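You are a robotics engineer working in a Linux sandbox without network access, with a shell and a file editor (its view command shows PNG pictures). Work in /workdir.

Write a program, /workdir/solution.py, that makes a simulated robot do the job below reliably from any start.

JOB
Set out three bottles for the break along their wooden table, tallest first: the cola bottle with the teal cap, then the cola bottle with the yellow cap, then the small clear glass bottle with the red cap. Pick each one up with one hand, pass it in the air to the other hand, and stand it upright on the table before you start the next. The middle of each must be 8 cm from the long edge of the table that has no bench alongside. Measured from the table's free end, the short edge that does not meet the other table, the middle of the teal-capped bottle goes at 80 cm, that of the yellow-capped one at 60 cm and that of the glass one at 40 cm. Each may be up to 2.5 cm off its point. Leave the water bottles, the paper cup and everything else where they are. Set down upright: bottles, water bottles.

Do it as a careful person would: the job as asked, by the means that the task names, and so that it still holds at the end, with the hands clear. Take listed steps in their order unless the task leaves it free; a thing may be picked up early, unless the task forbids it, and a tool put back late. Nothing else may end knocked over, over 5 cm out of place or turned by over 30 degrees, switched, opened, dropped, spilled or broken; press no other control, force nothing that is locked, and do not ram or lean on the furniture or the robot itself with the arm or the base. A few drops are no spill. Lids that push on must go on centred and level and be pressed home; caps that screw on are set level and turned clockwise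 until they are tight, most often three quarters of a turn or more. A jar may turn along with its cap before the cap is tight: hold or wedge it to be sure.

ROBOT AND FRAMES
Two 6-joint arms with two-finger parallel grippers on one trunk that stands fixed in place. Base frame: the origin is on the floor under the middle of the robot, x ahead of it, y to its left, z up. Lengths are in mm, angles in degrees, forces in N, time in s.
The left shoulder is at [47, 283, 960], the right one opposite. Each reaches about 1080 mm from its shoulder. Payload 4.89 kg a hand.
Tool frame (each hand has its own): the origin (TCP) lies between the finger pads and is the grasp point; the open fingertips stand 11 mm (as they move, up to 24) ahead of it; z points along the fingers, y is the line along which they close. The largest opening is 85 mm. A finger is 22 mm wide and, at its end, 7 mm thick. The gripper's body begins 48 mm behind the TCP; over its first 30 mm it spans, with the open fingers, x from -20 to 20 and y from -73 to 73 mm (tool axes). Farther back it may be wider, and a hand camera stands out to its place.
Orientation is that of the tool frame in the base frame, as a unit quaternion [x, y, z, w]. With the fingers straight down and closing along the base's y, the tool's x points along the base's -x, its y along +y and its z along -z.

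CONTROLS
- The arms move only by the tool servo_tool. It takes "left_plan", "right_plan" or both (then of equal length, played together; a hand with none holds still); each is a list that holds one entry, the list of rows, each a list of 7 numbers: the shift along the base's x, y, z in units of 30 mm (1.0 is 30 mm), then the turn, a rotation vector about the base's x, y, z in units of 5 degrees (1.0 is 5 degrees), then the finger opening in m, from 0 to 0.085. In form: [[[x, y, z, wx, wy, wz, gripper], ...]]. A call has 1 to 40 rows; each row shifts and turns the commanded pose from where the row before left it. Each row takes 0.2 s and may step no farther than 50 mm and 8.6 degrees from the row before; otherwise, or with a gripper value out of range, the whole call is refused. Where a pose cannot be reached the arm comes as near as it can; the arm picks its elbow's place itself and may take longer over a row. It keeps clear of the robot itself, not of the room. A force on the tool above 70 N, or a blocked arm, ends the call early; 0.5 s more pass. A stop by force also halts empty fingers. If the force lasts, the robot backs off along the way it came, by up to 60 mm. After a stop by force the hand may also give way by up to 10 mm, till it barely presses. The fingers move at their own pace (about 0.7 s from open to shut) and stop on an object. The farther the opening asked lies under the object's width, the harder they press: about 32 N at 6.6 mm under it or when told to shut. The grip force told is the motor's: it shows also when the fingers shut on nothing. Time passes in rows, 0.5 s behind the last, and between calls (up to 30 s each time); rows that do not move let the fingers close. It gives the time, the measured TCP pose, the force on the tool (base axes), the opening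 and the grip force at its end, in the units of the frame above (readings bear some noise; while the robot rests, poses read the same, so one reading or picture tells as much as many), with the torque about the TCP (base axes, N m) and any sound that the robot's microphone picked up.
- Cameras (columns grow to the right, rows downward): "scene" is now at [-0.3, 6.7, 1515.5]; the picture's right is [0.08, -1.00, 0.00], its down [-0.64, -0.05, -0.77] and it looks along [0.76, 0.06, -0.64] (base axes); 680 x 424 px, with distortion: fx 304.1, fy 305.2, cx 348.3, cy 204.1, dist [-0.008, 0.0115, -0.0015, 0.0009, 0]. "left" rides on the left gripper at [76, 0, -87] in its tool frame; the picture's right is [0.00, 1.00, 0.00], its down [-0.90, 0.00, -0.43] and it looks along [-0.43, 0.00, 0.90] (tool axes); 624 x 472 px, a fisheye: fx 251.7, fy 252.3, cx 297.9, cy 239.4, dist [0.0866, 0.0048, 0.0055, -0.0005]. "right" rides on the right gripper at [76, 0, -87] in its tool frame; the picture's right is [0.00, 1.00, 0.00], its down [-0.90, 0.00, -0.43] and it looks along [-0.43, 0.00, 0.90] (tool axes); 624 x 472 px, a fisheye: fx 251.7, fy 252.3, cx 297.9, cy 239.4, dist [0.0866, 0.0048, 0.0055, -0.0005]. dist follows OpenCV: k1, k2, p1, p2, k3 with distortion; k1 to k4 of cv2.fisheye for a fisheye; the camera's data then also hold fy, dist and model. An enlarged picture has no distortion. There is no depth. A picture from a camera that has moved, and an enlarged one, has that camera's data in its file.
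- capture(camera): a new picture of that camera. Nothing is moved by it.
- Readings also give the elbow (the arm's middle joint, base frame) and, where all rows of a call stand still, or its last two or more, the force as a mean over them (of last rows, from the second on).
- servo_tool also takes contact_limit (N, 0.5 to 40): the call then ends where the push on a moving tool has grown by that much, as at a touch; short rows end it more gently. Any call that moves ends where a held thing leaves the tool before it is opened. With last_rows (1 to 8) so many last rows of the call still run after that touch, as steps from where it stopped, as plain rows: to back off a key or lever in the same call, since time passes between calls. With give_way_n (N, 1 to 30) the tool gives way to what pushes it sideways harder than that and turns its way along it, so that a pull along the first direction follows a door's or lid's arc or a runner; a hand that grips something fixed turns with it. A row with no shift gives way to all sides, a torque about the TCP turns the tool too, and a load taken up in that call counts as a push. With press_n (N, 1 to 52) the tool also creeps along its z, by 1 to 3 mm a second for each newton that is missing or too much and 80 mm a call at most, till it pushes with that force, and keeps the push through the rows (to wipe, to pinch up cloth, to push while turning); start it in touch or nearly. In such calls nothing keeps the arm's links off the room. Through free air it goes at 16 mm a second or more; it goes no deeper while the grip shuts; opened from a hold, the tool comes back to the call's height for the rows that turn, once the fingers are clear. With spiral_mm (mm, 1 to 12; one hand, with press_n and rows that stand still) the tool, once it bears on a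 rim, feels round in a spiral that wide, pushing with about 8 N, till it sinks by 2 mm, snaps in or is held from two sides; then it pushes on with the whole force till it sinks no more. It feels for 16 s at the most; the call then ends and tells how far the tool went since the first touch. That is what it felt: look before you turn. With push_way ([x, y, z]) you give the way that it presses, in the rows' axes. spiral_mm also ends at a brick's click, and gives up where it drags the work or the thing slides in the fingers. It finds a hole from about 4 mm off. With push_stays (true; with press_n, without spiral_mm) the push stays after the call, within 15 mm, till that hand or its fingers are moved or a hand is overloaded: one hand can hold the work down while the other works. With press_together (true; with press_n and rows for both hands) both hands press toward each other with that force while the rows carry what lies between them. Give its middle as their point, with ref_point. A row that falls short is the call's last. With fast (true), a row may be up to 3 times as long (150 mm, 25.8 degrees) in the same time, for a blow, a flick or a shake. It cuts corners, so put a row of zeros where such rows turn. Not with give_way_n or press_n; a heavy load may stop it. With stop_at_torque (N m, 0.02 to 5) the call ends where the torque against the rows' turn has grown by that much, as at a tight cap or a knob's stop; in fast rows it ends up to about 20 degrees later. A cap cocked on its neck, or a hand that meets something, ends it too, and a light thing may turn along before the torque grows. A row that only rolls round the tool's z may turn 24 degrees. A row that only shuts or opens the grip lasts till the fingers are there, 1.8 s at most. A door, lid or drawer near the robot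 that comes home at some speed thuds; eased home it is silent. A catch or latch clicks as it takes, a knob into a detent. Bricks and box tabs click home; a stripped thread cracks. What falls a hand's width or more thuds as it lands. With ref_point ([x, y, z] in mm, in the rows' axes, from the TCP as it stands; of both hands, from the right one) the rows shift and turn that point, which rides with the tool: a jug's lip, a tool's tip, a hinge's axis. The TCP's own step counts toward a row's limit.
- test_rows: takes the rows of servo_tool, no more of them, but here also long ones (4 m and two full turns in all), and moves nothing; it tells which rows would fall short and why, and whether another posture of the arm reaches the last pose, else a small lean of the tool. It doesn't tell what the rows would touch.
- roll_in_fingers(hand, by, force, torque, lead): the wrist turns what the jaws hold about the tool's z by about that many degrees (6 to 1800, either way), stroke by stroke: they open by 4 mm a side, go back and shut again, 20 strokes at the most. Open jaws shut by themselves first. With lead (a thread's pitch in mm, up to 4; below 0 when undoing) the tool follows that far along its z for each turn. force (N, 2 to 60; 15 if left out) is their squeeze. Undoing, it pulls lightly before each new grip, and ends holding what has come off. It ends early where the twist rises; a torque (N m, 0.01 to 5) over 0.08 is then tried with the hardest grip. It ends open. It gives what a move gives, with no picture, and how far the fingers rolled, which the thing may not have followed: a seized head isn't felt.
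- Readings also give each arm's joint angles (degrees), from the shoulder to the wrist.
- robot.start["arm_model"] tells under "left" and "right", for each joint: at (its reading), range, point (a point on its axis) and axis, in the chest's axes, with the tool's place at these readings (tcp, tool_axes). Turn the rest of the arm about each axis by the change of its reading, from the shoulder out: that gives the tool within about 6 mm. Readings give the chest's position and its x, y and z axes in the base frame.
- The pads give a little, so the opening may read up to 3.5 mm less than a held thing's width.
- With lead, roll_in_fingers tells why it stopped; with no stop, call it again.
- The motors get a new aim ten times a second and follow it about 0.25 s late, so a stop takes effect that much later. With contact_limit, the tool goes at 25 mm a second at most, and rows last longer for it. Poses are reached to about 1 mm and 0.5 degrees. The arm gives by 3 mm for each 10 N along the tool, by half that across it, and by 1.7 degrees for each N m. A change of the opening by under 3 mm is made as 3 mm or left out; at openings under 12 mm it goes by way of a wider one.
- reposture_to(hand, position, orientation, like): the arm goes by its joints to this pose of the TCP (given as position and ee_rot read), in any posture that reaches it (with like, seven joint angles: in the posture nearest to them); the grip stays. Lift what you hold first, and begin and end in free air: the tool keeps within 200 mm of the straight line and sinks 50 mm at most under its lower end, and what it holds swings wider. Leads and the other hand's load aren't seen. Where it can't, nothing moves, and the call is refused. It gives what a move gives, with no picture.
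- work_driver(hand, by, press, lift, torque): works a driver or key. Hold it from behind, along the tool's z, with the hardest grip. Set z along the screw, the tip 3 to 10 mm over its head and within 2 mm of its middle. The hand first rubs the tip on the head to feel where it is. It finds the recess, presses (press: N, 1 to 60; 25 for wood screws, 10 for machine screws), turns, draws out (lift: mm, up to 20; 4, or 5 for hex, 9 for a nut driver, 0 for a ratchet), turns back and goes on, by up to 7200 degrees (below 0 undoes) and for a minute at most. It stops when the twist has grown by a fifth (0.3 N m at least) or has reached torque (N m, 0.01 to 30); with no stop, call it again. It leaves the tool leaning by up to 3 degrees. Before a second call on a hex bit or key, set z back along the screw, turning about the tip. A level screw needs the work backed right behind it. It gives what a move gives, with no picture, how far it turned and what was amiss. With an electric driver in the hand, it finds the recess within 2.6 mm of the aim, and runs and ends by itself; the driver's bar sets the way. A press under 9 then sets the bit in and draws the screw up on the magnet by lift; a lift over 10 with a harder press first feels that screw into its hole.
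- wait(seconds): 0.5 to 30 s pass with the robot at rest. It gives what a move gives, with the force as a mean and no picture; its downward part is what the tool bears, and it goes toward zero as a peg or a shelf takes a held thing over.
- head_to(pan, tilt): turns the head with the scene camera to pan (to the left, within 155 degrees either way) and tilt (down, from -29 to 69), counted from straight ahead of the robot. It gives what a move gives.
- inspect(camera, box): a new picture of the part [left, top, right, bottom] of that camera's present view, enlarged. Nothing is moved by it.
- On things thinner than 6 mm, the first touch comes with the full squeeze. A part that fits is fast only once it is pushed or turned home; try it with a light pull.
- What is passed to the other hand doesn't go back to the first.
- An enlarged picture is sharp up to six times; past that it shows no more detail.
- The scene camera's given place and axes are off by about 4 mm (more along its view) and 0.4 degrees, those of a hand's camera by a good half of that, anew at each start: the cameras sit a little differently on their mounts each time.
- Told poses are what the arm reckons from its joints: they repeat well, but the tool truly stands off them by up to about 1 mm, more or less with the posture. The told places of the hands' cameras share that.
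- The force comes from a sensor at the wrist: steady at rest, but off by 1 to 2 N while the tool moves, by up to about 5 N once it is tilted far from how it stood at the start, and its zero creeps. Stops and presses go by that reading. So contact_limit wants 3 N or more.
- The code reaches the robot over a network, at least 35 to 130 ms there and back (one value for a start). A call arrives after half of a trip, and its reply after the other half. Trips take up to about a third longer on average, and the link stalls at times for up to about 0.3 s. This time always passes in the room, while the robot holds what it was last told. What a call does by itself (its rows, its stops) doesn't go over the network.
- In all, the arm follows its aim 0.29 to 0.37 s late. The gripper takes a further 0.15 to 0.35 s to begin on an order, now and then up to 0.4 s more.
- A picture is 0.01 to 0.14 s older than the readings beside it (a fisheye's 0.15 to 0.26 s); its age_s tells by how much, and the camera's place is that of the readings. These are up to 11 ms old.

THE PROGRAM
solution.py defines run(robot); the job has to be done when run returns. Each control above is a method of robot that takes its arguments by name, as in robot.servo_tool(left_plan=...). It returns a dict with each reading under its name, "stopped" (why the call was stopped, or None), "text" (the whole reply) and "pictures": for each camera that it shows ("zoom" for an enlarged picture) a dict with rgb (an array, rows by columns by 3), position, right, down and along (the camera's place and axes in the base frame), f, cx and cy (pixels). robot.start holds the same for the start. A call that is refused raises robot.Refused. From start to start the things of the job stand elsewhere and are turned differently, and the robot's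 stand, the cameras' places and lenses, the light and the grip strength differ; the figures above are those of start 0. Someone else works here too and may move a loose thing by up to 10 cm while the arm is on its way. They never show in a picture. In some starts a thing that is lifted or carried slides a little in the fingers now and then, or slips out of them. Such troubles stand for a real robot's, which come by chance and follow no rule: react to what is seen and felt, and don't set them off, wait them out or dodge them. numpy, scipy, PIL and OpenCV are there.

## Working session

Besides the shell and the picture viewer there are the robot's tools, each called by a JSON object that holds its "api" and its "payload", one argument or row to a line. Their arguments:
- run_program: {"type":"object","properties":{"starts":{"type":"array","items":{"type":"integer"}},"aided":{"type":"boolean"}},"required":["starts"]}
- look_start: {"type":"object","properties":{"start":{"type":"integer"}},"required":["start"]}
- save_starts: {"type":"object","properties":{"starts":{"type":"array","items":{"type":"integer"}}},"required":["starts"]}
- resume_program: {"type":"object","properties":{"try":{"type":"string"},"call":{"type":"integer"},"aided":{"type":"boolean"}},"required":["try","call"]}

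Start 0 reads:
clock: 0.0
left_position: [575.1, 236.6, 1035.9]
left_ee_rot: [0.0, 1.0, 0.0, 0.0]
left_contact_force: [0.0, 0.0, 0.0]
left_torque: [0.0, 0.0, 0.0]
left_width: 85.2
left_grasp_force: 0.0
left_joint angles: [5.4, 7.0, 0.0, 98.3, 105.4, 90.0, 5.4]
left_elbow: [111.1, 408.0, 1382.0]
right_position: [678.1, -271.0, 1013.4]
right_ee_rot: [0.0, 1.0, 0.0, 0.0]
right_contact_force: [0.0, 0.0, 0.0]
right_torque: [0.0, 0.0, 0.0]
right_width: 85.2
right_grasp_force: 0.0
right_joint angles: [1.4, 19.8, 0.0, 85.6, 105.4, 90.0, 1.4]
right_elbow: [203.9, -409.0, 1359.9]
chest position: [-0.0, -0.0, 960.2]
chest axes: [[1.0, 0.0, 0.0], [0.0, 1.0, 0.0], [0.0, 0.0, 1.0]]
head pan, tilt: [4.5, 40.0]
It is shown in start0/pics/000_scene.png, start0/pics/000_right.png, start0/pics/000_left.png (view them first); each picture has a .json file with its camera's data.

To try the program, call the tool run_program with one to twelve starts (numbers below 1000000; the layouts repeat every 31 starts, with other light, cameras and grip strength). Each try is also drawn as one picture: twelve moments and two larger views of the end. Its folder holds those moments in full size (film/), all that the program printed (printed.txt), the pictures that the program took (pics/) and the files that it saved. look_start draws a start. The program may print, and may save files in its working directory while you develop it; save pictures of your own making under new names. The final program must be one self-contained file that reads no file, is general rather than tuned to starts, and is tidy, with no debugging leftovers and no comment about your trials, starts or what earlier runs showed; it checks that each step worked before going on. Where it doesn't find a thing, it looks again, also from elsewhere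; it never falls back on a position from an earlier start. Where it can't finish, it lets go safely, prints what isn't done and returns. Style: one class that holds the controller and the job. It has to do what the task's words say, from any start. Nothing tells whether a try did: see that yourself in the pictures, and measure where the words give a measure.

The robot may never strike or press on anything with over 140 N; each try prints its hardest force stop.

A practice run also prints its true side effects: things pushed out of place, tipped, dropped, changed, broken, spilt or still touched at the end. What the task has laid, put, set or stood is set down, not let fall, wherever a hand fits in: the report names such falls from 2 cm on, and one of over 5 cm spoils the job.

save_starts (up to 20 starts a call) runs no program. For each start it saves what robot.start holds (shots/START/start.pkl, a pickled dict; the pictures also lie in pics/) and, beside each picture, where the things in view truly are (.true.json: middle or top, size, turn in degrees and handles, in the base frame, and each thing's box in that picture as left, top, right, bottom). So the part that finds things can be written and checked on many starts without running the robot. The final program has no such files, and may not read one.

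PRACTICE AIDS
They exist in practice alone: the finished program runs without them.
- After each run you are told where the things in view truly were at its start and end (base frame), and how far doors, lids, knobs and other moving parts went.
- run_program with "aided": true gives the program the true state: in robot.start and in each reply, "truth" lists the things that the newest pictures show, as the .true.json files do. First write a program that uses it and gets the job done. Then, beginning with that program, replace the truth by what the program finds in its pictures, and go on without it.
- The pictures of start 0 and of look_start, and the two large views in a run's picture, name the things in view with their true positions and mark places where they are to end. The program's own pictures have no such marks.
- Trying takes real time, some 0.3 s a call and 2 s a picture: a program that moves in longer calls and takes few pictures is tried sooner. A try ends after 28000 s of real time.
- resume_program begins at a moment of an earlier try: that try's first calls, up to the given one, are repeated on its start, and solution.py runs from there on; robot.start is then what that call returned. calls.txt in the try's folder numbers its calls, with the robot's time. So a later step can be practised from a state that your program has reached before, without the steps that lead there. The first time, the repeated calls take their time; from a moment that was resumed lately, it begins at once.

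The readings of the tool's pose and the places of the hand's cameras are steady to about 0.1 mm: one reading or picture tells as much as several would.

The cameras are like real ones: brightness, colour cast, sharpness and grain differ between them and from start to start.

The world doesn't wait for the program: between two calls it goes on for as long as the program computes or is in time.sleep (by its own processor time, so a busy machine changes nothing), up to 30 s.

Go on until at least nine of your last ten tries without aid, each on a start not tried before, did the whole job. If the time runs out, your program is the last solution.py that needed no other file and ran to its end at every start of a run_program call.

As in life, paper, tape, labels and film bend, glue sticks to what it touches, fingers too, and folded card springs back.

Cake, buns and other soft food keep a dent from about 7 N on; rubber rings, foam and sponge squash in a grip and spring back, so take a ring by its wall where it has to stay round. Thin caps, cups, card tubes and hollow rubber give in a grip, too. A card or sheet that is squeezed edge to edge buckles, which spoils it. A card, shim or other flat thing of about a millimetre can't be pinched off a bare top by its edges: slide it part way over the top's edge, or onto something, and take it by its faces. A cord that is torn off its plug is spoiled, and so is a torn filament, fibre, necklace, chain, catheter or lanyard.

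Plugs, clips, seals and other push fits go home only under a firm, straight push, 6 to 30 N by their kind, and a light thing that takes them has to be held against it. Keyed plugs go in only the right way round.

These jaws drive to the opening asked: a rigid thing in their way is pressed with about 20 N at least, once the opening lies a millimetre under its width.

```bash
cd /workdir; ls -laR . | head -50; cat start0/pics/*.json; nproc; free -g; python3 -V; python3 -c "import cv2, scipy, numpy; print(cv2.__version__, scipy.__version__, numpy.__version__)"; pip list 2>/dev/null
```

```text
.:
total 16
drwxr-xr-x  4 agent agent 4096 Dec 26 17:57 .
drwxr-xr-x 22 root  root  4096 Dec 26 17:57 ..
drwxr-xr-x  2 agent agent 4096 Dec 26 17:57 pics
drwxr-xr-x  3 agent agent 4096 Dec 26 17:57 start0

./pics:
total 8
drwxr-xr-x 2 agent agent 4096 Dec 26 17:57 .
drwxr-xr-x 4 agent agent 4096 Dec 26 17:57 ..

./start0:
total 12
drwxr-xr-x 3 agent agent 4096 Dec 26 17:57 .
drwxr-xr-x 4 agent agent 4096 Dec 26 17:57 ..
drwxr-xr-x 2 agent agent 4096 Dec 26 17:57 pics

./start0/pics:
total 1000
drwxr-xr-x 2 agent agent   4096 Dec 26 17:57 .
drwxr-xr-x 3 agent agent   4096 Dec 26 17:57 ..
-rw-r--r-- 1 agent agent    269 Jan  1  1970 000_left.json
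-rw-r--r-- 1 agent agent 319561 Jan  1  1970 000_left.png
-rw-r--r-- 1 agent agent    271 Jan  1  1970 000_right.json
-rw-r--r-- 1 agent agent 324773 Jan  1  1970 000_right.png
-rw-r--r-- 1 agent agent    270 Jan  1  1970 000_scene.json
-rw-r--r-- 1 agent agent 349472 Jan  1  1970 000_scene.png
{"position": [500.1, 237.1, 1123.5], "right": [-0.0011, 1.0, 0.0019], "down": [0.9024, 0.0002, 0.4308], "along": [0.4308, 0.0022, -0.9024], "f": 251.7, "cx": 297.9, "cy": 239.4, "fy": 252.3, "dist": [0.0866, 0.0048, 0.0055, -0.0005], "model": "fisheye", "age_s": 0.192}{"position": [601.8, -271.2, 1100.4], "right": [-0.0004, 1.0, 0.0011], "down": [0.9026, -0.0001, 0.4306], "along": [0.4306, 0.0013, -0.9026], "f": 251.7, "cx": 297.9, "cy": 239.4, "fy": 252.3, "dist": [0.0866, 0.0048, 0.0055, -0.0005], "model": "fisheye", "age_s": 0.169}{"position": [-0.3, 6.7, 1515.5], "right": [0.0781, -0.9969, 0.0], "down": [-0.6404, -0.0502, -0.7664], "along": [0.7641, 0.0599, -0.6424], "f": 304.1, "cx": 348.3, "cy": 204.1, "fy": 305.2, "dist": [-0.008, 0.0115, -0.0015, 0.0009, 0], "model": "radial", "age_s": 0.03}2
               total        used        free      shared  buff/cache   available
Mem:               3           0           3           0           0           3
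Swap:              0           0           0
Python 3.13.15
4.12.0 1.16.1 2.3.5
```

View /workdir/start0/pics/000_scene.png

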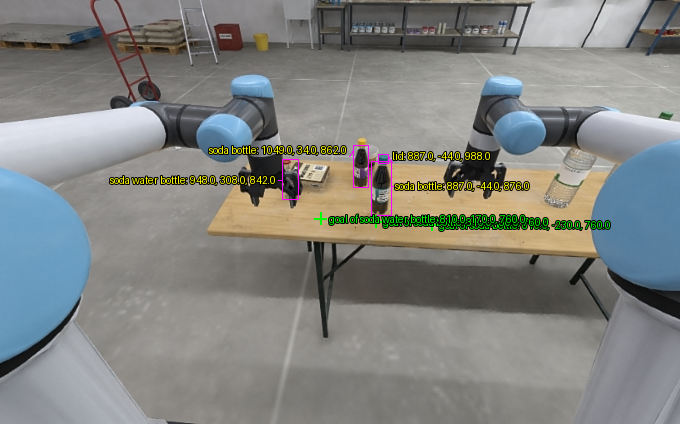

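View /workdir/start0/pics/000_right.png

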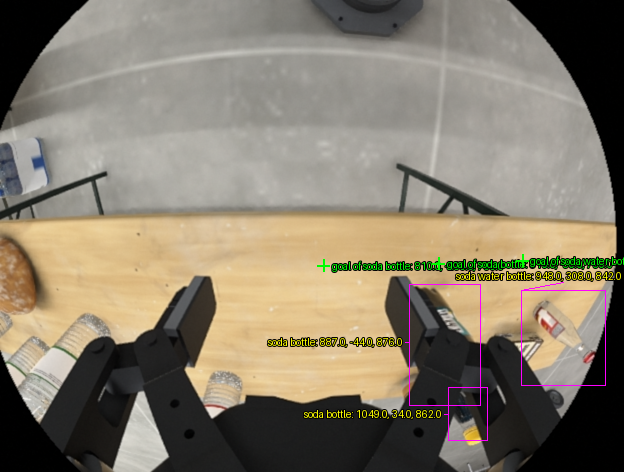

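View /workdir/start0/pics/000_left.png

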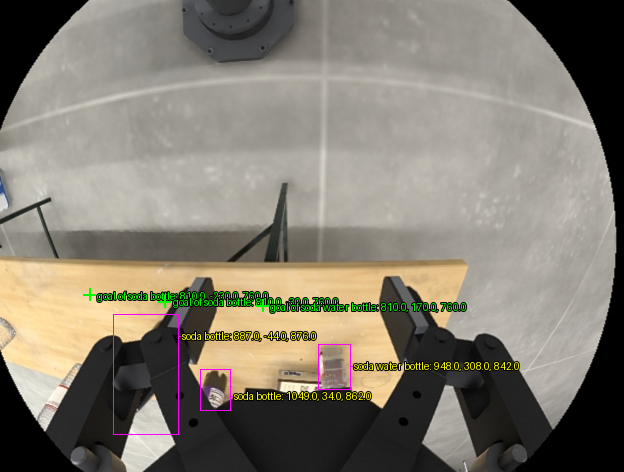

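{"api": "save_starts", "payload": {
  "starts": [0,1,2,3,4,5,6,7,8,9,10,11,12,13,14,15]
}}

```text
shots/0: start.pkl, pics/000_scene.true.json, pics/000_right.true.json, pics/000_left.true.json
shots/1: start.pkl, pics/000_scene.true.json, pics/000_right.true.json, pics/000_left.true.json
shots/2: start.pkl, pics/000_scene.true.json, pics/000_right.true.json, pics/000_left.true.json
shots/3: start.pkl, pics/000_scene.true.json, pics/000_right.true.json, pics/000_left.true.json
shots/4: start.pkl, pics/000_scene.true.json, pics/000_right.true.json, pics/000_left.true.json
shots/5: start.pkl, pics/000_scene.true.json, pics/000_right.true.json, pics/000_left.true.json
shots/6: start.pkl, pics/000_scene.true.json, pics/000_right.true.json, pics/000_left.true.json
shots/7: start.pkl, pics/000_scene.true.json, pics/000_right.true.json, pics/000_left.true.json
shots/8: start.pkl, pics/000_scene.true.json, pics/000_right.true.json, pics/000_left.true.json
shots/9: start.pkl, pics/000_scene.true.json, pics/000_right.true.json, pics/000_left.true.json
shots/10: start.pkl, pics/000_scene.true.json, pics/000_right.true.json, pics/000_left.true.json
shots/11: start.pkl, pics/000_scene.true.json, pics/000_right.true.json, pics/000_left.true.json
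shots/12: start.pkl, pics/000_scene.true.json, pics/000_right.true.json, pics/000_left.true.json
shots/13: start.pkl, pics/000_scene.true.json, pics/000_right.true.json, pics/000_left.true.json
shots/14: start.pkl, pics/000_scene.true.json, pics/000_right.true.json, pics/000_left.true.json
shots/15: start.pkl, pics/000_scene.true.json, pics/000_right.true.json, pics/000_left.true.json
```

{"api": "look_start", "payload": {
  "start": 1
}}

```text
clock: 0.0
left_position: [618.9, 297.5, 1009.2]
left_ee_rot: [0.0, 1.0, 0.0, 0.0]
left_contact_force: [0.0, 0.0, 0.0]
left_torque: [0.0, 0.0, 0.0]
left_width: 85.1
left_grasp_force: 0.0
left_joint angles: [-1.2, 11.5, 0.0, 97.2, 108.7, 90.0, -1.2]
left_elbow: [145.0, 414.9, 1376.1]
right_position: [680.9, -208.5, 1014.2]
right_ee_rot: [0.0, 1.0, 0.0, 0.0]
right_contact_force: [0.0, 0.0, 0.0]
right_torque: [0.0, 0.0, 0.0]
right_width: 85.1
right_grasp_force: 0.0
right_joint angles: [7.0, 22.5, 0.0, 81.8, 104.2, 90.0, 7.0]
right_elbow: [220.0, -392.9, 1353.1]
chest position: [0.1, -0.1, 959.8]
chest axes: [[1.0, 0.0, 0.0], [0.0, 1.0, 0.0], [0.0, 0.0, 1.0]]
head pan, tilt: [13.7, 40.2]
pictures: runs/002_start1/pics/000_scene.png, runs/002_start1/pics/000_right.png, runs/002_start1/pics/000_left.png
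```

```bash
cd /workdir; ls -R shots/0 runs; cat shots/0/pics/*.true.json; python3 -c "
import pickle
d=pickle.load(open('shots/0/start.pkl','rb'))
for k,v in d.items():
    if k=='pictures':
        for c,p in v.items(): print(c,{a:(b if a!='rgb' else b.shape) for a,b in p.items()})
    else: print(k,':',v)
"
```

```text
runs:
002_start1

runs/002_start1:
pics

runs/002_start1/pics:
000_left.json
000_left.png
000_right.json
000_right.png
000_scene.json
000_scene.png

shots/0:
pics
start.pkl

shots/0/pics:
000_left.json
000_left.png
000_left.true.json
000_right.json
000_right.png
000_right.true.json
000_scene.json
000_scene.png
000_scene.true.json
{"time_s": 0.0, "things": [{"name": "soda bottle", "centre": [887.0, -44.0, 876.0], "size": [66.0, 66.0, 233.0], "yaw": 65.0, "tilt": 0, "foot_top_z": [760.0, 993.0], "box": [113, 314, 178, 434]}, {"name": "far break table", "top": [980.0, -530.0, 760.0], "size": [470.0, 2160.0], "yaw": 0.0}, {"name": "soda bottle", "centre": [1049.0, 34.0, 862.0], "size": [58.0, 58.0, 205.0], "yaw": -28.0, "tilt": 0, "foot_top_z": [760.0, 965.0], "box": [200, 369, 230, 410]}, {"name": "soda water bottle", "centre": [948.0, 308.0, 842.0], "size": [54.0, 54.0, 165.0], "yaw": 59.0, "tilt": 0, "foot_top_z": [760.0, 925.0], "box": [318, 344, 350, 389]}, {"name": "lid", "centre": [887.0, -44.0, 988.0], "size": [32.0, 32.0, 16.0], "yaw": 66.0, "tilt": 0, "foot_top_z": [980.0, 996.0]}]}{"time_s": 0.0, "things": [{"name": "soda bottle", "centre": [887.0, -44.0, 876.0], "size": [66.0, 66.0, 233.0], "yaw": 65.0, "tilt": 0, "foot_top_z": [760.0, 993.0], "box": [409, 284, 480, 405]}, {"name": "far break table", "top": [980.0, -530.0, 760.0], "size": [470.0, 2160.0], "yaw": 0.0}, {"name": "soda bottle", "centre": [1049.0, 34.0, 862.0], "size": [58.0, 58.0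, 205.0], "yaw": -28.0, "tilt": 0, "foot_top_z": [760.0, 965.0], "box": [448, 387, 487, 440]}, {"name": "soda water bottle", "centre": [948.0, 308.0, 842.0], "size": [54.0, 54.0, 165.0], "yaw": 59.0, "tilt": 0, "foot_top_z": [760.0, 925.0], "box": [521, 290, 605, 385]}, {"name": "lid", "centre": [887.0, -44.0, 988.0], "size": [32.0, 32.0, 16.0], "yaw": 66.0, "tilt": 0, "foot_top_z": [980.0, 996.0]}]}{"time_s": 0.0, "things": [{"name": "soda bottle", "centre": [887.0, -44.0, 876.0], "size": [66.0, 66.0, 233.0], "yaw": 65.0, "tilt": 0, "foot_top_z": [760.0, 993.0], "box": [371, 161, 391, 215]}, {"name": "far break table", "top": [980.0, -530.0, 760.0], "size": [470.0, 2160.0], "yaw": 0.0}, {"name": "soda bottle", "centre": [1049.0, 34.0, 862.0], "size": [58.0, 58.0, 205.0], "yaw": -28.0, "tilt": 0, "foot_top_z": [760.0, 965.0], "box": [353, 145, 368, 187]}, {"name": "soda water bottle", "centre": [948.0, 308.0, 842.0], "size": [54.0, 54.0, 165.0], "yaw": 59.0, "tilt": 0, "foot_top_z": [760.0, 925.0], "box": [282, 159, 298, 199]}, {"name": "lid", "centre": [887.0, -44.0, 988.0], "size": [32.0, 32.0, 16.0], "yaw": 66.0, "tilt": 0, "foot_top_z": [980.0, 996.0], "box": [378, 154, 388, 163]}]}stopped : None
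text : clock: 0.0
left_position: [575.1, 236.6, 1035.9]
left_ee_rot: [0.0, 1.0, 0.0, 0.0]
left_contact_force: [0.0, 0.0, 0.0]
left_torque: [0.0, 0.0, 0.0]
left_width: 85.2
left_grasp_force: 0.0
left_joint angles: [5.4, 7.0, 0.0, 98.3, 105.4, 90.0, 5.4]
left_elbow: [111.1, 408.0, 1382.0]
right_position: [678.1, -271.0, 1013.4]
right_ee_rot: [0.0, 1.0, 0.0, 0.0]
right_contact_force: [0.0, 0.0, 0.0]
right_torque: [0.0, 0.0, 0.0]
right_width: 85.2
right_grasp_force: 0.0
right_joint angles: [1.4, 19.8, 0.0, 85.6, 105.4, 90.0, 1.4]
right_elbow: [203.9, -409.0, 1359.9]
chest position: [-0.0, -0.0, 960.2]
chest axes: [[1.0, 0.0, 0.0], [0.0, 1.0, 0.0], [0.0, 0.0, 1.0]]
head pan, tilt: [4.5, 40.0]
clock : 0.0
left_position : [575.1, 236.6, 1035.9]
left_ee_rot : [0.0, 1.0, 0.0, 0.0]
left_contact_force : [0.0, 0.0, 0.0]
left_torque : [0.0, 0.0, 0.0]
left_width : 85.2
left_grasp_force : 0.0
left_joint angles : [5.4, 7.0, 0.0, 98.3, 105.4, 90.0, 5.4]
left_elbow : [111.1, 408.0, 1382.0]
right_position : [678.1, -271.0, 1013.4]
right_ee_rot : [0.0, 1.0, 0.0, 0.0]
right_contact_force : [0.0, 0.0, 0.0]
right_torque : [0.0, 0.0, 0.0]
right_width : 85.2
right_grasp_force : 0.0
right_joint angles : [1.4, 19.8, 0.0, 85.6, 105.4, 90.0, 1.4]
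right_elbow : [203.9, -409.0, 1359.9]
chest position : [-0.0, -0.0, 960.2]
chest axes : [[1.0, 0.0, 0.0], [0.0, 1.0, 0.0], [0.0, 0.0, 1.0]]
head pan, tilt : [4.5, 40.0]
scene {'position': array([-3.0000e-01,  6.7000e+00,  1.5155e+03]), 'right': array([ 0.0781, -0.9969,  0.    ]), 'down': array([-0.6404, -0.0502, -0.7664]), 'along': array([ 0.7641,  0.0599, -0.6424]), 'f': 304.1, 'cx': 348.3, 'cy': 204.1, 'fy': 305.2, 'dist': array([-0.008 ,  0.0115, -0.0015,  0.0009,  0.    ]), 'model': 'radial', 'age_s': 0.03, 'rgb': (424, 680, 3)}
right {'position': array([ 601.8, -271.2, 1100.4]), 'right': array([-4.0e-04,  1.0e+00,  1.1e-03]), 'down': array([ 9.026e-01, -1.000e-04,  4.306e-01]), 'along': array([ 0.4306,  0.0013, -0.9026]), 'f': 251.7, 'cx': 297.9, 'cy': 239.4, 'fy': 252.3, 'dist': array([ 0.0866,  0.0048,  0.0055, -0.0005]), 'model': 'fisheye', 'age_s': 0.169, 'rgb': (472, 624, 3)}
left {'position': array([ 500.1,  237.1, 1123.5]), 'right': array([-0.0011,  1.    ,  0.0019]), 'down': array([9.024e-01, 2.000e-04, 4.308e-01]), 'along': array([ 0.4308,  0.0022, -0.9024]), 'f': 251.7, 'cx': 297.9, 'cy': 239.4, 'fy': 252.3, 'dist': array([ 0.0866,  0.0048,  0.0055, -0.0005]), 'model': 'fisheye', 'age_s': 0.192, 'rgb': (472, 624, 3)}
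arm_model : {'left': {'at': [5.41, 7.05, 0.0, 98.3, 105.35, 90.0, 5.43], 'range': [[-170.0, 170.0], [-95.0, 112.0], [0.0, 0.0], [2.0, 164.0], [-66.0, 273.0], [-170.0, 170.0], [-175.0, 175.0]], 'point': [[60.0, 420.0, 0.0], [47.0, 282.6, 0.0], [47.0, 282.6, 0.0], [111.3, 408.1, 421.8], [487.6, 372.5, 318.0], [475.6, 246.1, 318.0], [575.2, 236.6, 218.1]], 'axis': [[0.0, 0.0, -1.0], [0.0942, 0.9956, 0.0], [0.0, 0.0, 0.0], [0.0942, 0.9956, 0.0], [-0.0942, -0.9956, 0.0], [0.9956, -0.0942, 0.0001], [-0.0001, 0.0, 1.0]], 'slides': [False, False, False, False, False, False, False], 'tcp': [575.2, 236.6, 76.0], 'tool_axes': [[-1.0, -0.0004, -0.0001], [-0.0004, 1.0, 0.0], [0.0001, 0.0, -1.0]]}, 'right': {'at': [1.4, 19.79, 0.0, 85.63, 105.39, 90.02, 1.41], 'range': [[-170.0, 170.0], [-95.0, 112.0], [0.0, 0.0], [2.0, 164.0], [-66.0, 273.0], [-170.0, 170.0], [-175.0, 175.0]], 'point': [[60.0, -420.0, 0.0], [56.6, -282.0, 0.0], [56.6, -282.0, 0.0], [203.7, -409.5, 399.9], [581.5, -400.3, 295.7], [578.3, -273.3, 295.7], [678.3, -270.9, 195.6]], 'axis': [[0.0, 0.0, 1.0], [-0.0244, 0.9997, 0.0], [0.0, 0.0, 0.0], [-0.0244, 0.9997, 0.0], [0.0244, -0.9997, 0.0], [-0.9997, -0.0244, 0.0005], [-0.0005, -0.0004, -1.0]], 'slides': [False, False, False, False, False, False, False], 'tcp': [678.2, -271.0, 53.6], 'tool_axes': [[-1.0, 0.0003, 0.0005], [0.0003, 1.0, -0.0004], [-0.0005, -0.0004, -1.0]]}}
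```

View /workdir/runs/002_start1/pics/000_scene.png

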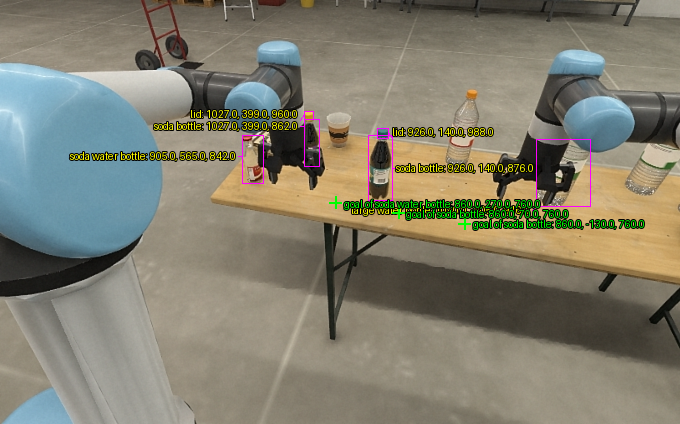

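{"api": "save_starts", "payload": {
  "starts": [16,17,18,19,20]
}}

```text
shots/16: start.pkl, pics/000_scene.true.json, pics/000_right.true.json, pics/000_left.true.json
shots/17: start.pkl, pics/000_scene.true.json, pics/000_right.true.json, pics/000_left.true.json
shots/18: start.pkl, pics/000_scene.true.json, pics/000_right.true.json, pics/000_left.true.json
shots/19: start.pkl, pics/000_scene.true.json, pics/000_right.true.json, pics/000_left.true.json
shots/20: start.pkl, pics/000_scene.true.json, pics/000_right.true.json, pics/000_left.true.json
```

```bash
cd /workdir; cat > tab.py <<'E'
import pickle, json, glob, numpy as np, cv2
ims=[]
for s in range(21):
    d=pickle.load(open(f'shots/{s}/start.pkl','rb'))
    th={}
    for c in ['scene','left','right']:
        for t in json.load(open(f'shots/{s}/pics/000_{c}.true.json'))['things']:
            th[(t['name'],tuple(t.get('centre',t.get('top'))))]=t
    print(s,'L',d['left_position'],'R',d['right_position'],d['head pan, tilt'],d['chest position'], np.round(d['pictures']['scene']['f']))
    for k,t in sorted(th.items()):
        print('    ',k,t['size'],t['yaw'],t.get('foot_top_z'))
    ims.append(d['pictures']['scene']['rgb'])
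for k in range(0,21,6):
    a=ims[k:k+6]
    while len(a)<6: a.append(np.zeros_like(ims[0]))
    m=np.vstack([np.hstack(a[i:i+2]) for i in range(0,6,2)])
    cv2.imwrite(f'pics/m{k}.png',m[:,:,::-1])
E
python3 tab.py
```

```text
0 L [575.1, 236.6, 1035.9] R [678.1, -271.0, 1013.4] [4.5, 40.0] [-0.0, -0.0, 960.2] 304.0
     ('far break table', (980.0, -530.0, 760.0)) [470.0, 2160.0] 0.0 None
     ('lid', (887.0, -44.0, 988.0)) [32.0, 32.0, 16.0] 66.0 [980.0, 996.0]
     ('soda bottle', (887.0, -44.0, 876.0)) [66.0, 66.0, 233.0] 65.0 [760.0, 993.0]
     ('soda bottle', (1049.0, 34.0, 862.0)) [58.0, 58.0, 205.0] -28.0 [760.0, 965.0]
     ('soda water bottle', (948.0, 308.0, 842.0)) [54.0, 54.0, 165.0] 59.0 [760.0, 925.0]
1 L [618.9, 297.5, 1009.2] R [680.9, -208.5, 1014.2] [13.7, 40.2] [0.1, -0.1, 959.8] 366.0
     ('far break table', (1030.0, -430.0, 760.0)) [470.0, 2160.0] 0.0 None
     ('large water bottle', (1040.0, -405.0, 916.0)) [88.0, 88.0, 313.0] 0.0 [760.0, 1073.0]
     ('lid', (926.0, 140.0, 988.0)) [32.0, 32.0, 16.0] 173.0 [980.0, 996.0]
     ('lid', (1027.0, 399.0, 960.0)) [32.0, 32.0, 16.0] -90.0 [952.0, 968.0]
     ('soda bottle', (926.0, 140.0, 876.0)) [66.0, 66.0, 233.0] 173.0 [760.0, 993.0]
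     ('soda bottle', (1027.0, 399.0, 862.0)) [58.0, 58.0, 205.0] -90.0 [760.0, 965.0]
     ('soda water bottle', (905.0, 565.0, 842.0)) [54.0, 54.0, 165.0] -1.0 [760.0, 925.0]
2 L [509.7, 232.0, 1037.7] R [538.3, -155.8, 1100.3] [9.7, 30.0] [0.1, -0.1, 959.9] 299.0
     ('far break table', (1030.0, -480.0, 760.0)) [470.0, 2160.0] 0.0 None
     ('soda bottle', (1025.0, 36.0, 876.0)) [66.0, 66.0, 233.0] -69.0 [760.0, 993.0]
     ('soda bottle', (1080.0, 251.0, 862.0)) [58.0, 58.0, 205.0] -116.0 [760.0, 965.0]
     ('soda water bottle', (957.0, 313.0, 842.0)) [54.0, 54.0, 165.0] 160.0 [760.0, 925.0]
3 L [539.9, 149.8, 1067.4] R [662.6, -234.7, 1025.7] [1.7, 40.4] [-0.1, -0.0, 959.9] 356.0
     ('far break table', (980.0, -530.0, 760.0)) [470.0, 2160.0] 0.0 None
     ('lid', (860.0, 21.0, 988.0)) [32.0, 32.0, 16.0] -168.0 [980.0, 996.0]
     ('soda bottle', (860.0, 21.0, 876.0)) [66.0, 66.0, 233.0] -168.0 [760.0, 993.0]
     ('soda bottle', (1047.0, 146.0, 862.0)) [58.0, 58.0, 205.0] 151.0 [760.0, 965.0]
     ('soda water bottle', (898.0, 231.0, 842.0)) [54.0, 54.0, 165.0] 80.0 [760.0, 925.0]
4 L [589.6, 197.1, 1083.2] R [554.4, -255.4, 1113.6] [0.8, 41.7] [0.1, -0.1, 960.0] 360.0
     ('far break table', (1030.0, -530.0, 760.0)) [470.0, 2160.0] 0.0 None
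     ('lid', (905.0, -16.0, 988.0)) [32.0, 32.0, 16.0] 64.0 [980.0, 996.0]
     ('soda bottle', (905.0, -16.0, 876.0)) [66.0, 66.0, 233.0] 64.0 [760.0, 993.0]
     ('soda bottle', (1011.0, 51.0, 862.0)) [58.0, 58.0, 205.0] 22.0 [760.0, 965.0]
     ('soda water bottle', (880.0, 311.0, 842.0)) [54.0, 54.0, 165.0] 69.0 [760.0, 925.0]
5 L [543.1, 333.8, 1026.9] R [543.0, -139.2, 1072.0] [1.4, 24.1] [0.2, -0.1, 960.1] 297.0
     ('far break table', (980.0, -430.0, 760.0)) [470.0, 2160.0] 0.0 None
     ('lid', (877.0, -98.0, 988.0)) [32.0, 32.0, 16.0] 173.0 [980.0, 996.0]
     ('soda bottle', (877.0, -98.0, 876.0)) [66.0, 66.0, 233.0] 173.0 [760.0, 993.0]
     ('soda bottle', (961.0, 150.0, 862.0)) [58.0, 58.0, 205.0] 171.0 [760.0, 965.0]
     ('soda water bottle', (868.0, 248.0, 842.0)) [54.0, 54.0, 165.0] -102.0 [760.0, 925.0]
6 L [667.6, 214.8, 1014.5] R [645.6, -380.6, 1077.5] [19.8, 48.3] [-0.0, 0.1, 960.2] 348.0
     ('far break table', (980.0, -530.0, 760.0)) [470.0, 2160.0] 0.0 None
     ('large water bottle', (990.0, -577.0, 916.0)) [88.0, 88.0, 313.0] 0.0 [760.0, 1073.0]
     ('lid', (825.0, 32.0, 988.0)) [32.0, 32.0, 16.0] 86.0 [980.0, 996.0]
     ('lid', (1039.0, 164.0, 960.0)) [32.0, 32.0, 16.0] -126.0 [952.0, 968.0]
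     ('soda bottle', (825.0, 32.0, 876.0)) [66.0, 66.0, 233.0] 86.0 [760.0, 993.0]
     ('soda bottle', (1039.0, 164.0, 862.0)) [58.0, 58.0, 205.0] -126.0 [760.0, 965.0]
     ('soda water bottle', (896.0, 359.0, 842.0)) [54.0, 54.0, 165.0] 106.0 [760.0, 925.0]
7 L [657.2, 315.0, 1053.9] R [668.7, -207.0, 1056.3] [-0.7, 28.0] [0.2, -0.1, 960.1] 272.0
     ('far break table', (1030.0, -480.0, 760.0)) [470.0, 2160.0] 0.0 None
     ('lid', (950.0, 251.0, 988.0)) [32.0, 32.0, 16.0] -105.0 [980.0, 996.0]
     ('lid', (1001.0, 352.0, 960.0)) [32.0, 32.0, 16.0] 10.0 [952.0, 968.0]
     ('lid', (1040.0, -453.0, 1070.0)) [32.0, 32.0, 13.0] 0.0 [1063.0, 1076.0]
     ('soda bottle', (950.0, 251.0, 876.0)) [66.0, 66.0, 233.0] -105.0 [760.0, 993.0]
     ('soda bottle', (1001.0, 352.0, 862.0)) [58.0, 58.0, 205.0] 10.0 [760.0, 965.0]
     ('soda water bottle', (955.0, 499.0, 842.0)) [54.0, 54.0, 165.0] 146.0 [760.0, 925.0]
8 L [620.5, 355.8, 1106.9] R [512.4, -226.8, 1090.0] [-1.4, 35.1] [0.0, -0.0, 960.1] 328.0
     ('far break table', (1030.0, -480.0, 760.0)) [470.0, 2160.0] 0.0 None
     ('soda bottle', (1045.0, 151.0, 876.0)) [66.0, 66.0, 233.0] 95.0 [760.0, 993.0]
     ('soda bottle', (1085.0, 288.0, 862.0)) [58.0, 58.0, 205.0] -24.0 [760.0, 965.0]
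     ('soda water bottle', (815.0, 385.0, 842.0)) [54.0, 54.0, 165.0] -5.0 [760.0, 925.0]
9 L [516.2, 218.7, 1010.8] R [598.7, -277.4, 1102.4] [-3.5, 30.1] [0.0, -0.0, 960.1] 266.0
     ('far break table', (1030.0, -530.0, 760.0)) [470.0, 2160.0] 0.0 None
     ('lid', (916.0, 85.0, 988.0)) [32.0, 32.0, 16.0] -162.0 [980.0, 996.0]
     ('soda bottle', (916.0, 85.0, 876.0)) [66.0, 66.0, 233.0] -162.0 [760.0, 993.0]
     ('soda bottle', (1071.0, 155.0, 862.0)) [58.0, 58.0, 205.0] 49.0 [760.0, 965.0]
     ('soda water bottle', (975.0, 265.0, 842.0)) [54.0, 54.0, 165.0] 109.0 [760.0, 925.0]
10 L [610.3, 247.9, 1052.0] R [523.0, -200.9, 1094.4] [-5.2, 22.6] [0.0, -0.0, 959.9] 299.0
     ('far break table', (1080.0, -530.0, 760.0)) [470.0, 2160.0] 0.0 None
     ('lid', (979.0, 198.0, 988.0)) [32.0, 32.0, 16.0] -140.0 [980.0, 996.0]
     ('soda bottle', (979.0, 198.0, 876.0)) [66.0, 66.0, 233.0] -140.0 [760.0, 993.0]
     ('soda bottle', (1109.0, 227.0, 862.0)) [58.0, 58.0, 205.0] 61.0 [760.0, 965.0]
     ('soda water bottle', (1040.0, 464.0, 842.0)) [54.0, 54.0, 165.0] 41.0 [760.0, 925.0]
11 L [614.1, 236.7, 1103.4] R [663.0, -263.3, 1075.9] [19.2, 28.7] [-0.1, -0.0, 960.2] 361.0
     ('far break table', (1030.0, -530.0, 760.0)) [470.0, 2160.0] 0.0 None
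     ('lid', (947.0, -120.0, 988.0)) [32.0, 32.0, 16.0] 31.0 [980.0, 996.0]
     ('soda bottle', (947.0, -120.0, 876.0)) [66.0, 66.0, 233.0] 31.0 [760.0, 993.0]
     ('soda bottle', (1051.0, 128.0, 862.0)) [58.0, 58.0, 205.0] 113.0 [760.0, 965.0]
     ('soda water bottle', (880.0, 181.0, 842.0)) [54.0, 54.0, 165.0] 26.0 [760.0, 925.0]
12 L [599.8, 210.3, 1084.0] R [607.8, -241.4, 1097.4] [17.9, 31.2] [-0.1, 0.0, 959.9] 340.0
     ('far break table', (980.0, -530.0, 760.0)) [470.0, 2160.0] 0.0 None
     ('lid', (850.0, 163.0, 988.0)) [32.0, 32.0, 16.0] -33.0 [980.0, 996.0]
     ('lid', (1009.0, 252.0, 960.0)) [32.0, 32.0, 16.0] 52.0 [952.0, 968.0]
     ('soda bottle', (850.0, 163.0, 876.0)) [66.0, 66.0, 233.0] -34.0 [760.0, 993.0]
     ('soda bottle', (1009.0, 252.0, 862.0)) [58.0, 58.0, 205.0] 52.0 [760.0, 965.0]
     ('soda water bottle', (849.0, 421.0, 842.0)) [54.0, 54.0, 165.0] 2.0 [760.0, 925.0]
13 L [557.0, 353.4, 1085.1] R [661.4, -284.0, 1097.5] [4.9, 39.8] [0.0, -0.0, 959.8] 309.0
     ('far break table', (1030.0, -430.0, 760.0)) [470.0, 2160.0] 0.0 None
     ('lid', (946.0, 178.0, 988.0)) [32.0, 32.0, 16.0] 95.0 [980.0, 996.0]
     ('soda bottle', (946.0, 178.0, 876.0)) [66.0, 66.0, 233.0] 95.0 [760.0, 993.0]
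     ('soda bottle', (1048.0, 391.0, 862.0)) [58.0, 58.0, 205.0] -90.0 [760.0, 965.0]
     ('soda water bottle', (917.0, 492.0, 842.0)) [54.0, 54.0, 165.0] 60.0 [760.0, 925.0]
14 L [656.6, 287.4, 1094.5] R [620.6, -239.0, 1077.6] [-12.0, 27.9] [-0.0, 0.2, 959.9] 359.0
     ('far break table', (1030.0, -480.0, 760.0)) [470.0, 2160.0] 0.0 None
     ('lid', (882.0, 104.0, 988.0)) [32.0, 32.0, 16.0] 134.0 [980.0, 996.0]
     ('soda bottle', (882.0, 104.0, 876.0)) [66.0, 66.0, 233.0] 134.0 [760.0, 993.0]
     ('soda bottle', (1086.0, 256.0, 862.0)) [58.0, 58.0, 205.0] 104.0 [760.0, 965.0]
     ('soda water bottle', (955.0, 316.0, 842.0)) [54.0, 54.0, 165.0] 77.0 [760.0, 925.0]
15 L [607.0, 263.6, 1035.7] R [583.2, -305.8, 1084.1] [-0.8, 46.1] [0.1, 0.1, 959.9] 358.0
     ('far break table', (1030.0, -530.0, 760.0)) [470.0, 2160.0] 0.0 None
     ('lid', (963.0, 145.0, 988.0)) [32.0, 32.0, 16.0] -84.0 [980.0, 996.0]
     ('soda bottle', (963.0, 145.0, 876.0)) [66.0, 66.0, 233.0] -84.0 [760.0, 993.0]
     ('soda bottle', (1107.0, 318.0, 862.0)) [58.0, 58.0, 205.0] -52.0 [760.0, 965.0]
     ('soda water bottle', (1009.0, 492.0, 842.0)) [54.0, 54.0, 165.0] 12.0 [760.0, 925.0]
16 L [518.4, 213.7, 1113.2] R [532.0, -176.4, 1042.8] [20.0, 32.7] [-0.0, -0.0, 960.1] 282.0
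     ('far break table', (1030.0, -480.0, 760.0)) [470.0, 2160.0] 0.0 None
     ('lid', (931.0, 216.0, 988.0)) [32.0, 32.0, 16.0] 72.0 [980.0, 996.0]
     ('soda bottle', (931.0, 216.0, 876.0)) [66.0, 66.0, 233.0] 72.0 [760.0, 993.0]
     ('soda bottle', (989.0, 331.0, 862.0)) [58.0, 58.0, 205.0] -21.0 [760.0, 965.0]
     ('soda water bottle', (940.0, 441.0, 842.0)) [54.0, 54.0, 165.0] -157.0 [760.0, 925.0]
17 L [578.1, 244.6, 1040.4] R [690.1, -351.6, 1024.5] [12.7, 35.5] [-0.1, -0.1, 960.0] 297.0
     ('far break table', (980.0, -480.0, 760.0)) [470.0, 2160.0] 0.0 None
     ('large water bottle', (990.0, -534.0, 916.0)) [88.0, 88.0, 313.0] 0.0 [760.0, 1073.0]
     ('lid', (776.0, 67.0, 988.0)) [32.0, 32.0, 16.0] 88.0 [980.0, 996.0]
     ('lid', (1007.0, 184.0, 960.0)) [32.0, 32.0, 16.0] -156.0 [952.0, 968.0]
     ('soda bottle', (776.0, 67.0, 876.0)) [66.0, 66.0, 233.0] 87.0 [760.0, 993.0]
     ('soda bottle', (1007.0, 184.0, 862.0)) [58.0, 58.0, 205.0] -156.0 [760.0, 965.0]
     ('soda water bottle', (801.0, 343.0, 842.0)) [54.0, 54.0, 165.0] -119.0 [760.0, 925.0]
18 L [644.4, 317.5, 1107.9] R [494.4, -263.8, 1112.7] [7.5, 30.3] [-0.0, -0.0, 959.9] 353.0
     ('far break table', (1030.0, -530.0, 760.0)) [470.0, 2160.0] 0.0 None
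     ('lid', (939.0, 70.0, 988.0)) [32.0, 32.0, 16.0] 49.0 [980.0, 996.0]
     ('soda bottle', (939.0, 70.0, 876.0)) [66.0, 66.0, 233.0] 49.0 [760.0, 993.0]
     ('soda bottle', (1059.0, 214.0, 862.0)) [58.0, 58.0, 205.0] -79.0 [760.0, 965.0]
     ('soda water bottle', (860.0, 288.0, 842.0)) [54.0, 54.0, 165.0] 45.0 [760.0, 925.0]
19 L [619.3, 236.6, 1041.2] R [627.8, -265.8, 1086.2] [7.1, 32.0] [-0.2, -0.0, 960.1] 328.0
     ('far break table', (1030.0, -480.0, 760.0)) [470.0, 2160.0] 0.0 None
     ('lid', (1044.0, 147.0, 988.0)) [32.0, 32.0, 16.0] 59.0 [980.0, 996.0]
     ('soda bottle', (1044.0, 147.0, 876.0)) [66.0, 66.0, 233.0] 59.0 [760.0, 993.0]
     ('soda bottle', (1090.0, 333.0, 862.0)) [58.0, 58.0, 205.0] -26.0 [760.0, 965.0]
     ('soda water bottle', (926.0, 453.0, 842.0)) [54.0, 54.0, 165.0] -57.0 [760.0, 925.0]
20 L [600.7, 225.7, 1013.1] R [516.5, -217.2, 1096.4] [2.9, 45.7] [-0.0, 0.0, 960.0] 342.0
     ('far break table', (1030.0, -530.0, 760.0)) [470.0, 2160.0] 0.0 None
     ('lid', (876.0, 145.0, 988.0)) [32.0, 32.0, 16.0] -167.0 [980.0, 996.0]
     ('soda bottle', (876.0, 145.0, 876.0)) [66.0, 66.0, 233.0] -167.0 [760.0, 993.0]
     ('soda bottle', (1093.0, 277.0, 862.0)) [58.0, 58.0, 205.0] 129.0 [760.0, 965.0]
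     ('soda water bottle', (876.0, 478.0, 842.0)) [54.0, 54.0, 165.0] 136.0 [760.0, 925.0]
```

View /workdir/pics/m0.png

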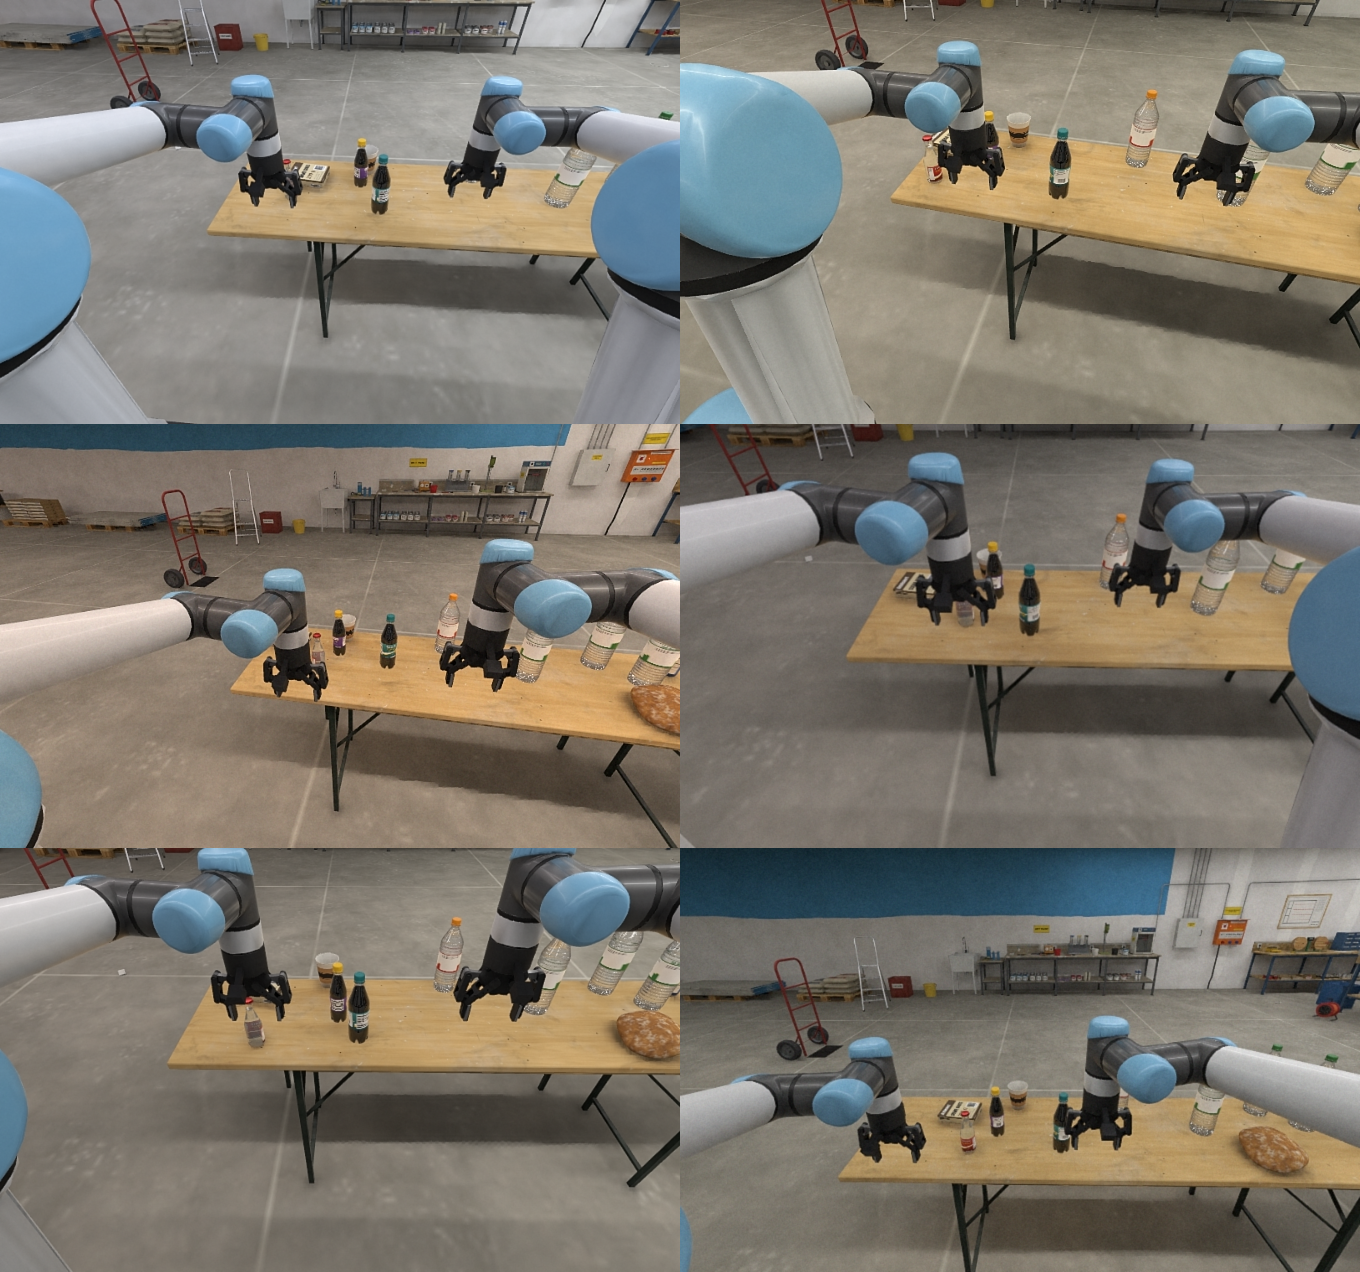

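View /workdir/pics/m6.png

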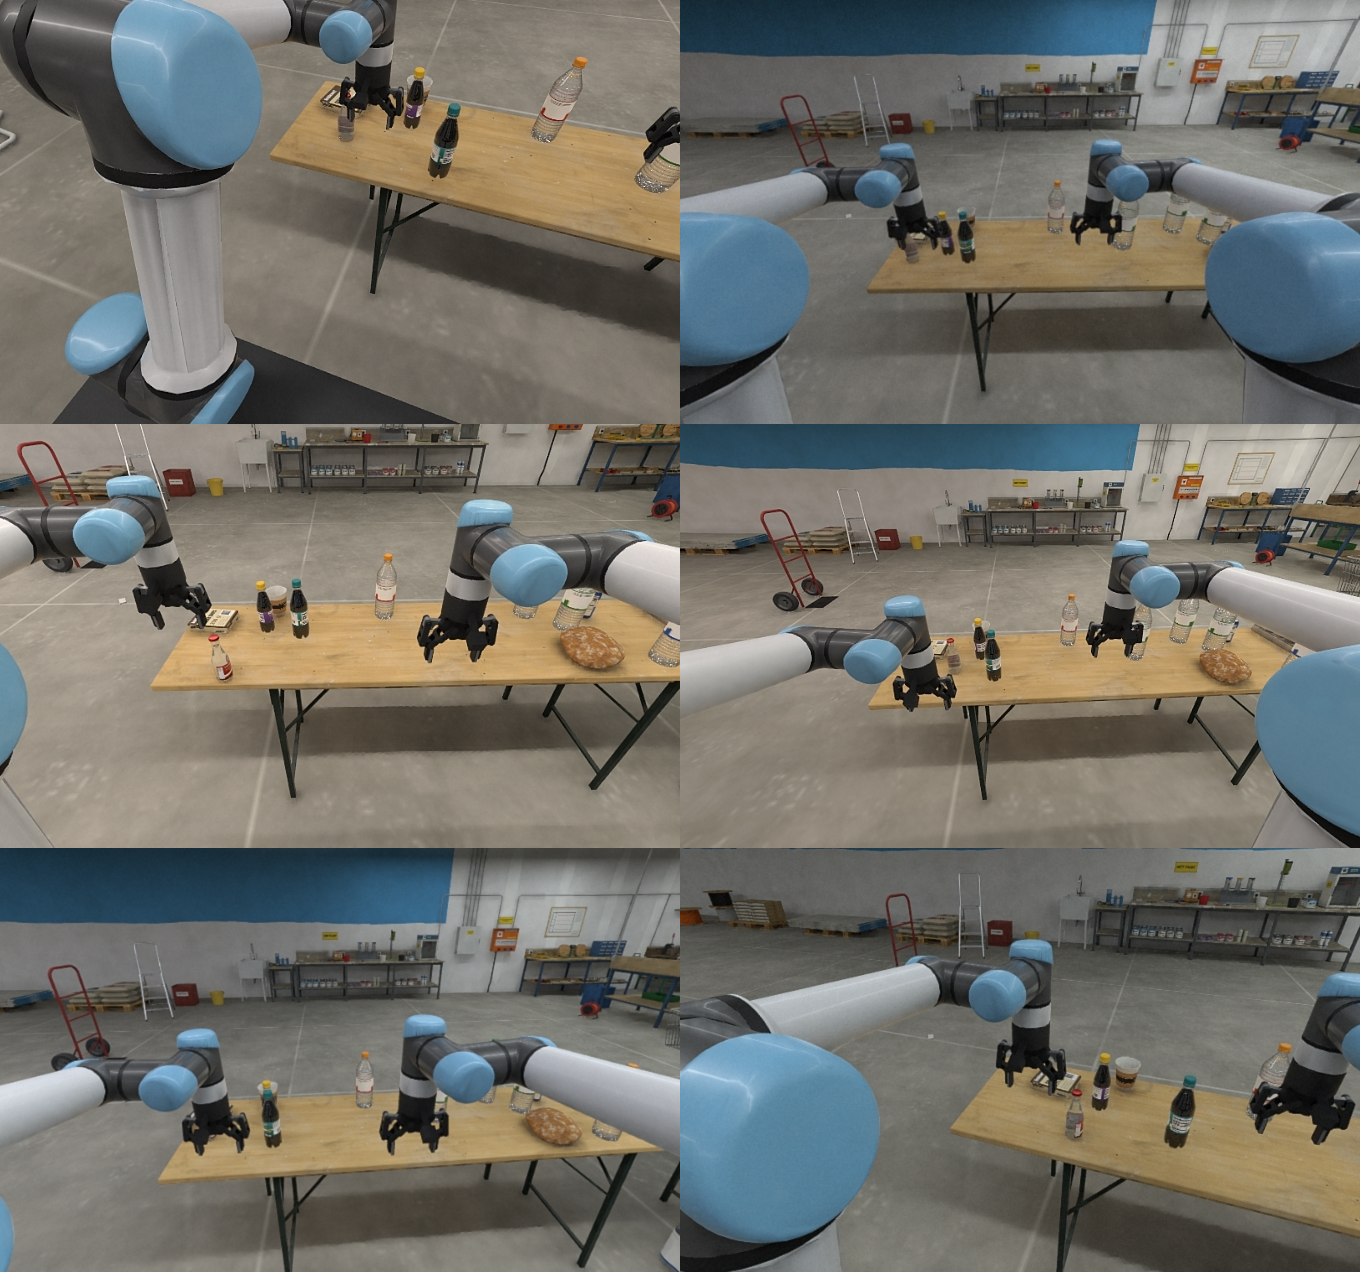

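```bash
cd /workdir; cat > solution.py <<'E'
import numpy as np, cv2, pickle
from scipy.spatial.transform import Rotation as Rot
def toolR(yaw,pitch,roll=0):
    return (Rot.from_euler('z',yaw,degrees=True)*Rot.from_euler('y',pitch-90,degrees=True)*Rot.from_quat([0,1,0,0])*Rot.from_euler('z',roll,degrees=True))
def proj(pic,P):
    d=np.array(P)-pic['position']
    return pic['cx']+pic['f']*(d@pic['right'])/(d@pic['along']), pic['cy']+pic['fy']*(d@pic['down'])/(d@pic['along'])
def run(robot):
    st={'r':robot.start}
    def move(g,test=False):
        r=st['r']; n=1; D={}
        for h,(p,R,w) in g.items():
            dp=np.array(p)-r[h+'_position']; dr=(R*Rot.from_quat(r[h+'_ee_rot']).inv()).as_rotvec(degrees=True)
            D[h]=(dp,dr,w); n=max(n,int(np.ceil(np.linalg.norm(dp)/40)),int(np.ceil(np.linalg.norm(dr)/8)))
        kw={h+'_plan':[[list(dp/n/30)+list(dr/n/5)+[w]]*n] for h,(dp,dr,w) in D.items()}
        if test:
            t=robot.test_rows(**kw); print({k:v for k,v in t.items() if k!='pictures'}); return
        st['r']=robot.servo_tool(**kw)
        print(st['r']['text'], list(st['r']['pictures']))
    move({'left':((500,560,1100),toolR(0,90),.085),'right':((500,-560,1100),toolR(0,90),.085)})
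    r=robot.head_to(pan=8,tilt=35); print(r.keys(), list(r['pictures']))
    r=robot.capture(camera='scene'); print(r.keys()); pic=r['pictures']['scene']
    for t in r['truth'] if isinstance(r['truth'],list) else r['truth']['things']:
        print(t)
        if 'soda' in t['name']:
            u,v=proj(pic,t['centre'])
            z=robot.inspect(camera='scene',box=[int(u-56),int(v-36),int(u+56),int(v+36)])
            print({a:(b if a!='rgb' else b.shape) for a,b in z['pictures']['zoom'].items()})
    print(z['text'])
    move({'left':((1100,200,960),toolR(-5,22),.085)},test=True)
    move({'left':((1250,200,960),toolR(-5,22),.085)},test=True)
    move({'left':((760,330,1000),toolR(-5,30),.085),'right':((640,-50,900),toolR(50,20),.085)})
    robot.capture(camera='scene');robot.capture(camera='left');robot.capture(camera='right')
    z=robot.inspect(camera='left',box=[200,140,400,340])
    print({a:(b if a!='rgb' else b.shape) for a,b in z['pictures']['zoom'].items()})
    move({'left':((600,130,1000),toolR(-90,0),.085),'right':((600,-130,1000),toolR(0,90),.085)})
    robot.capture(camera='scene');robot.capture(camera='right')
    move({'left':((600,130,1100),toolR(-90,0,90),.085),'right':((560,-130,1100),toolR(60,10),.085)})
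    robot.capture(camera='scene');robot.capture(camera='right')
    robot.inspect(camera='scene',box=[200,100,500,300])
E
```

```text
(no output)
```

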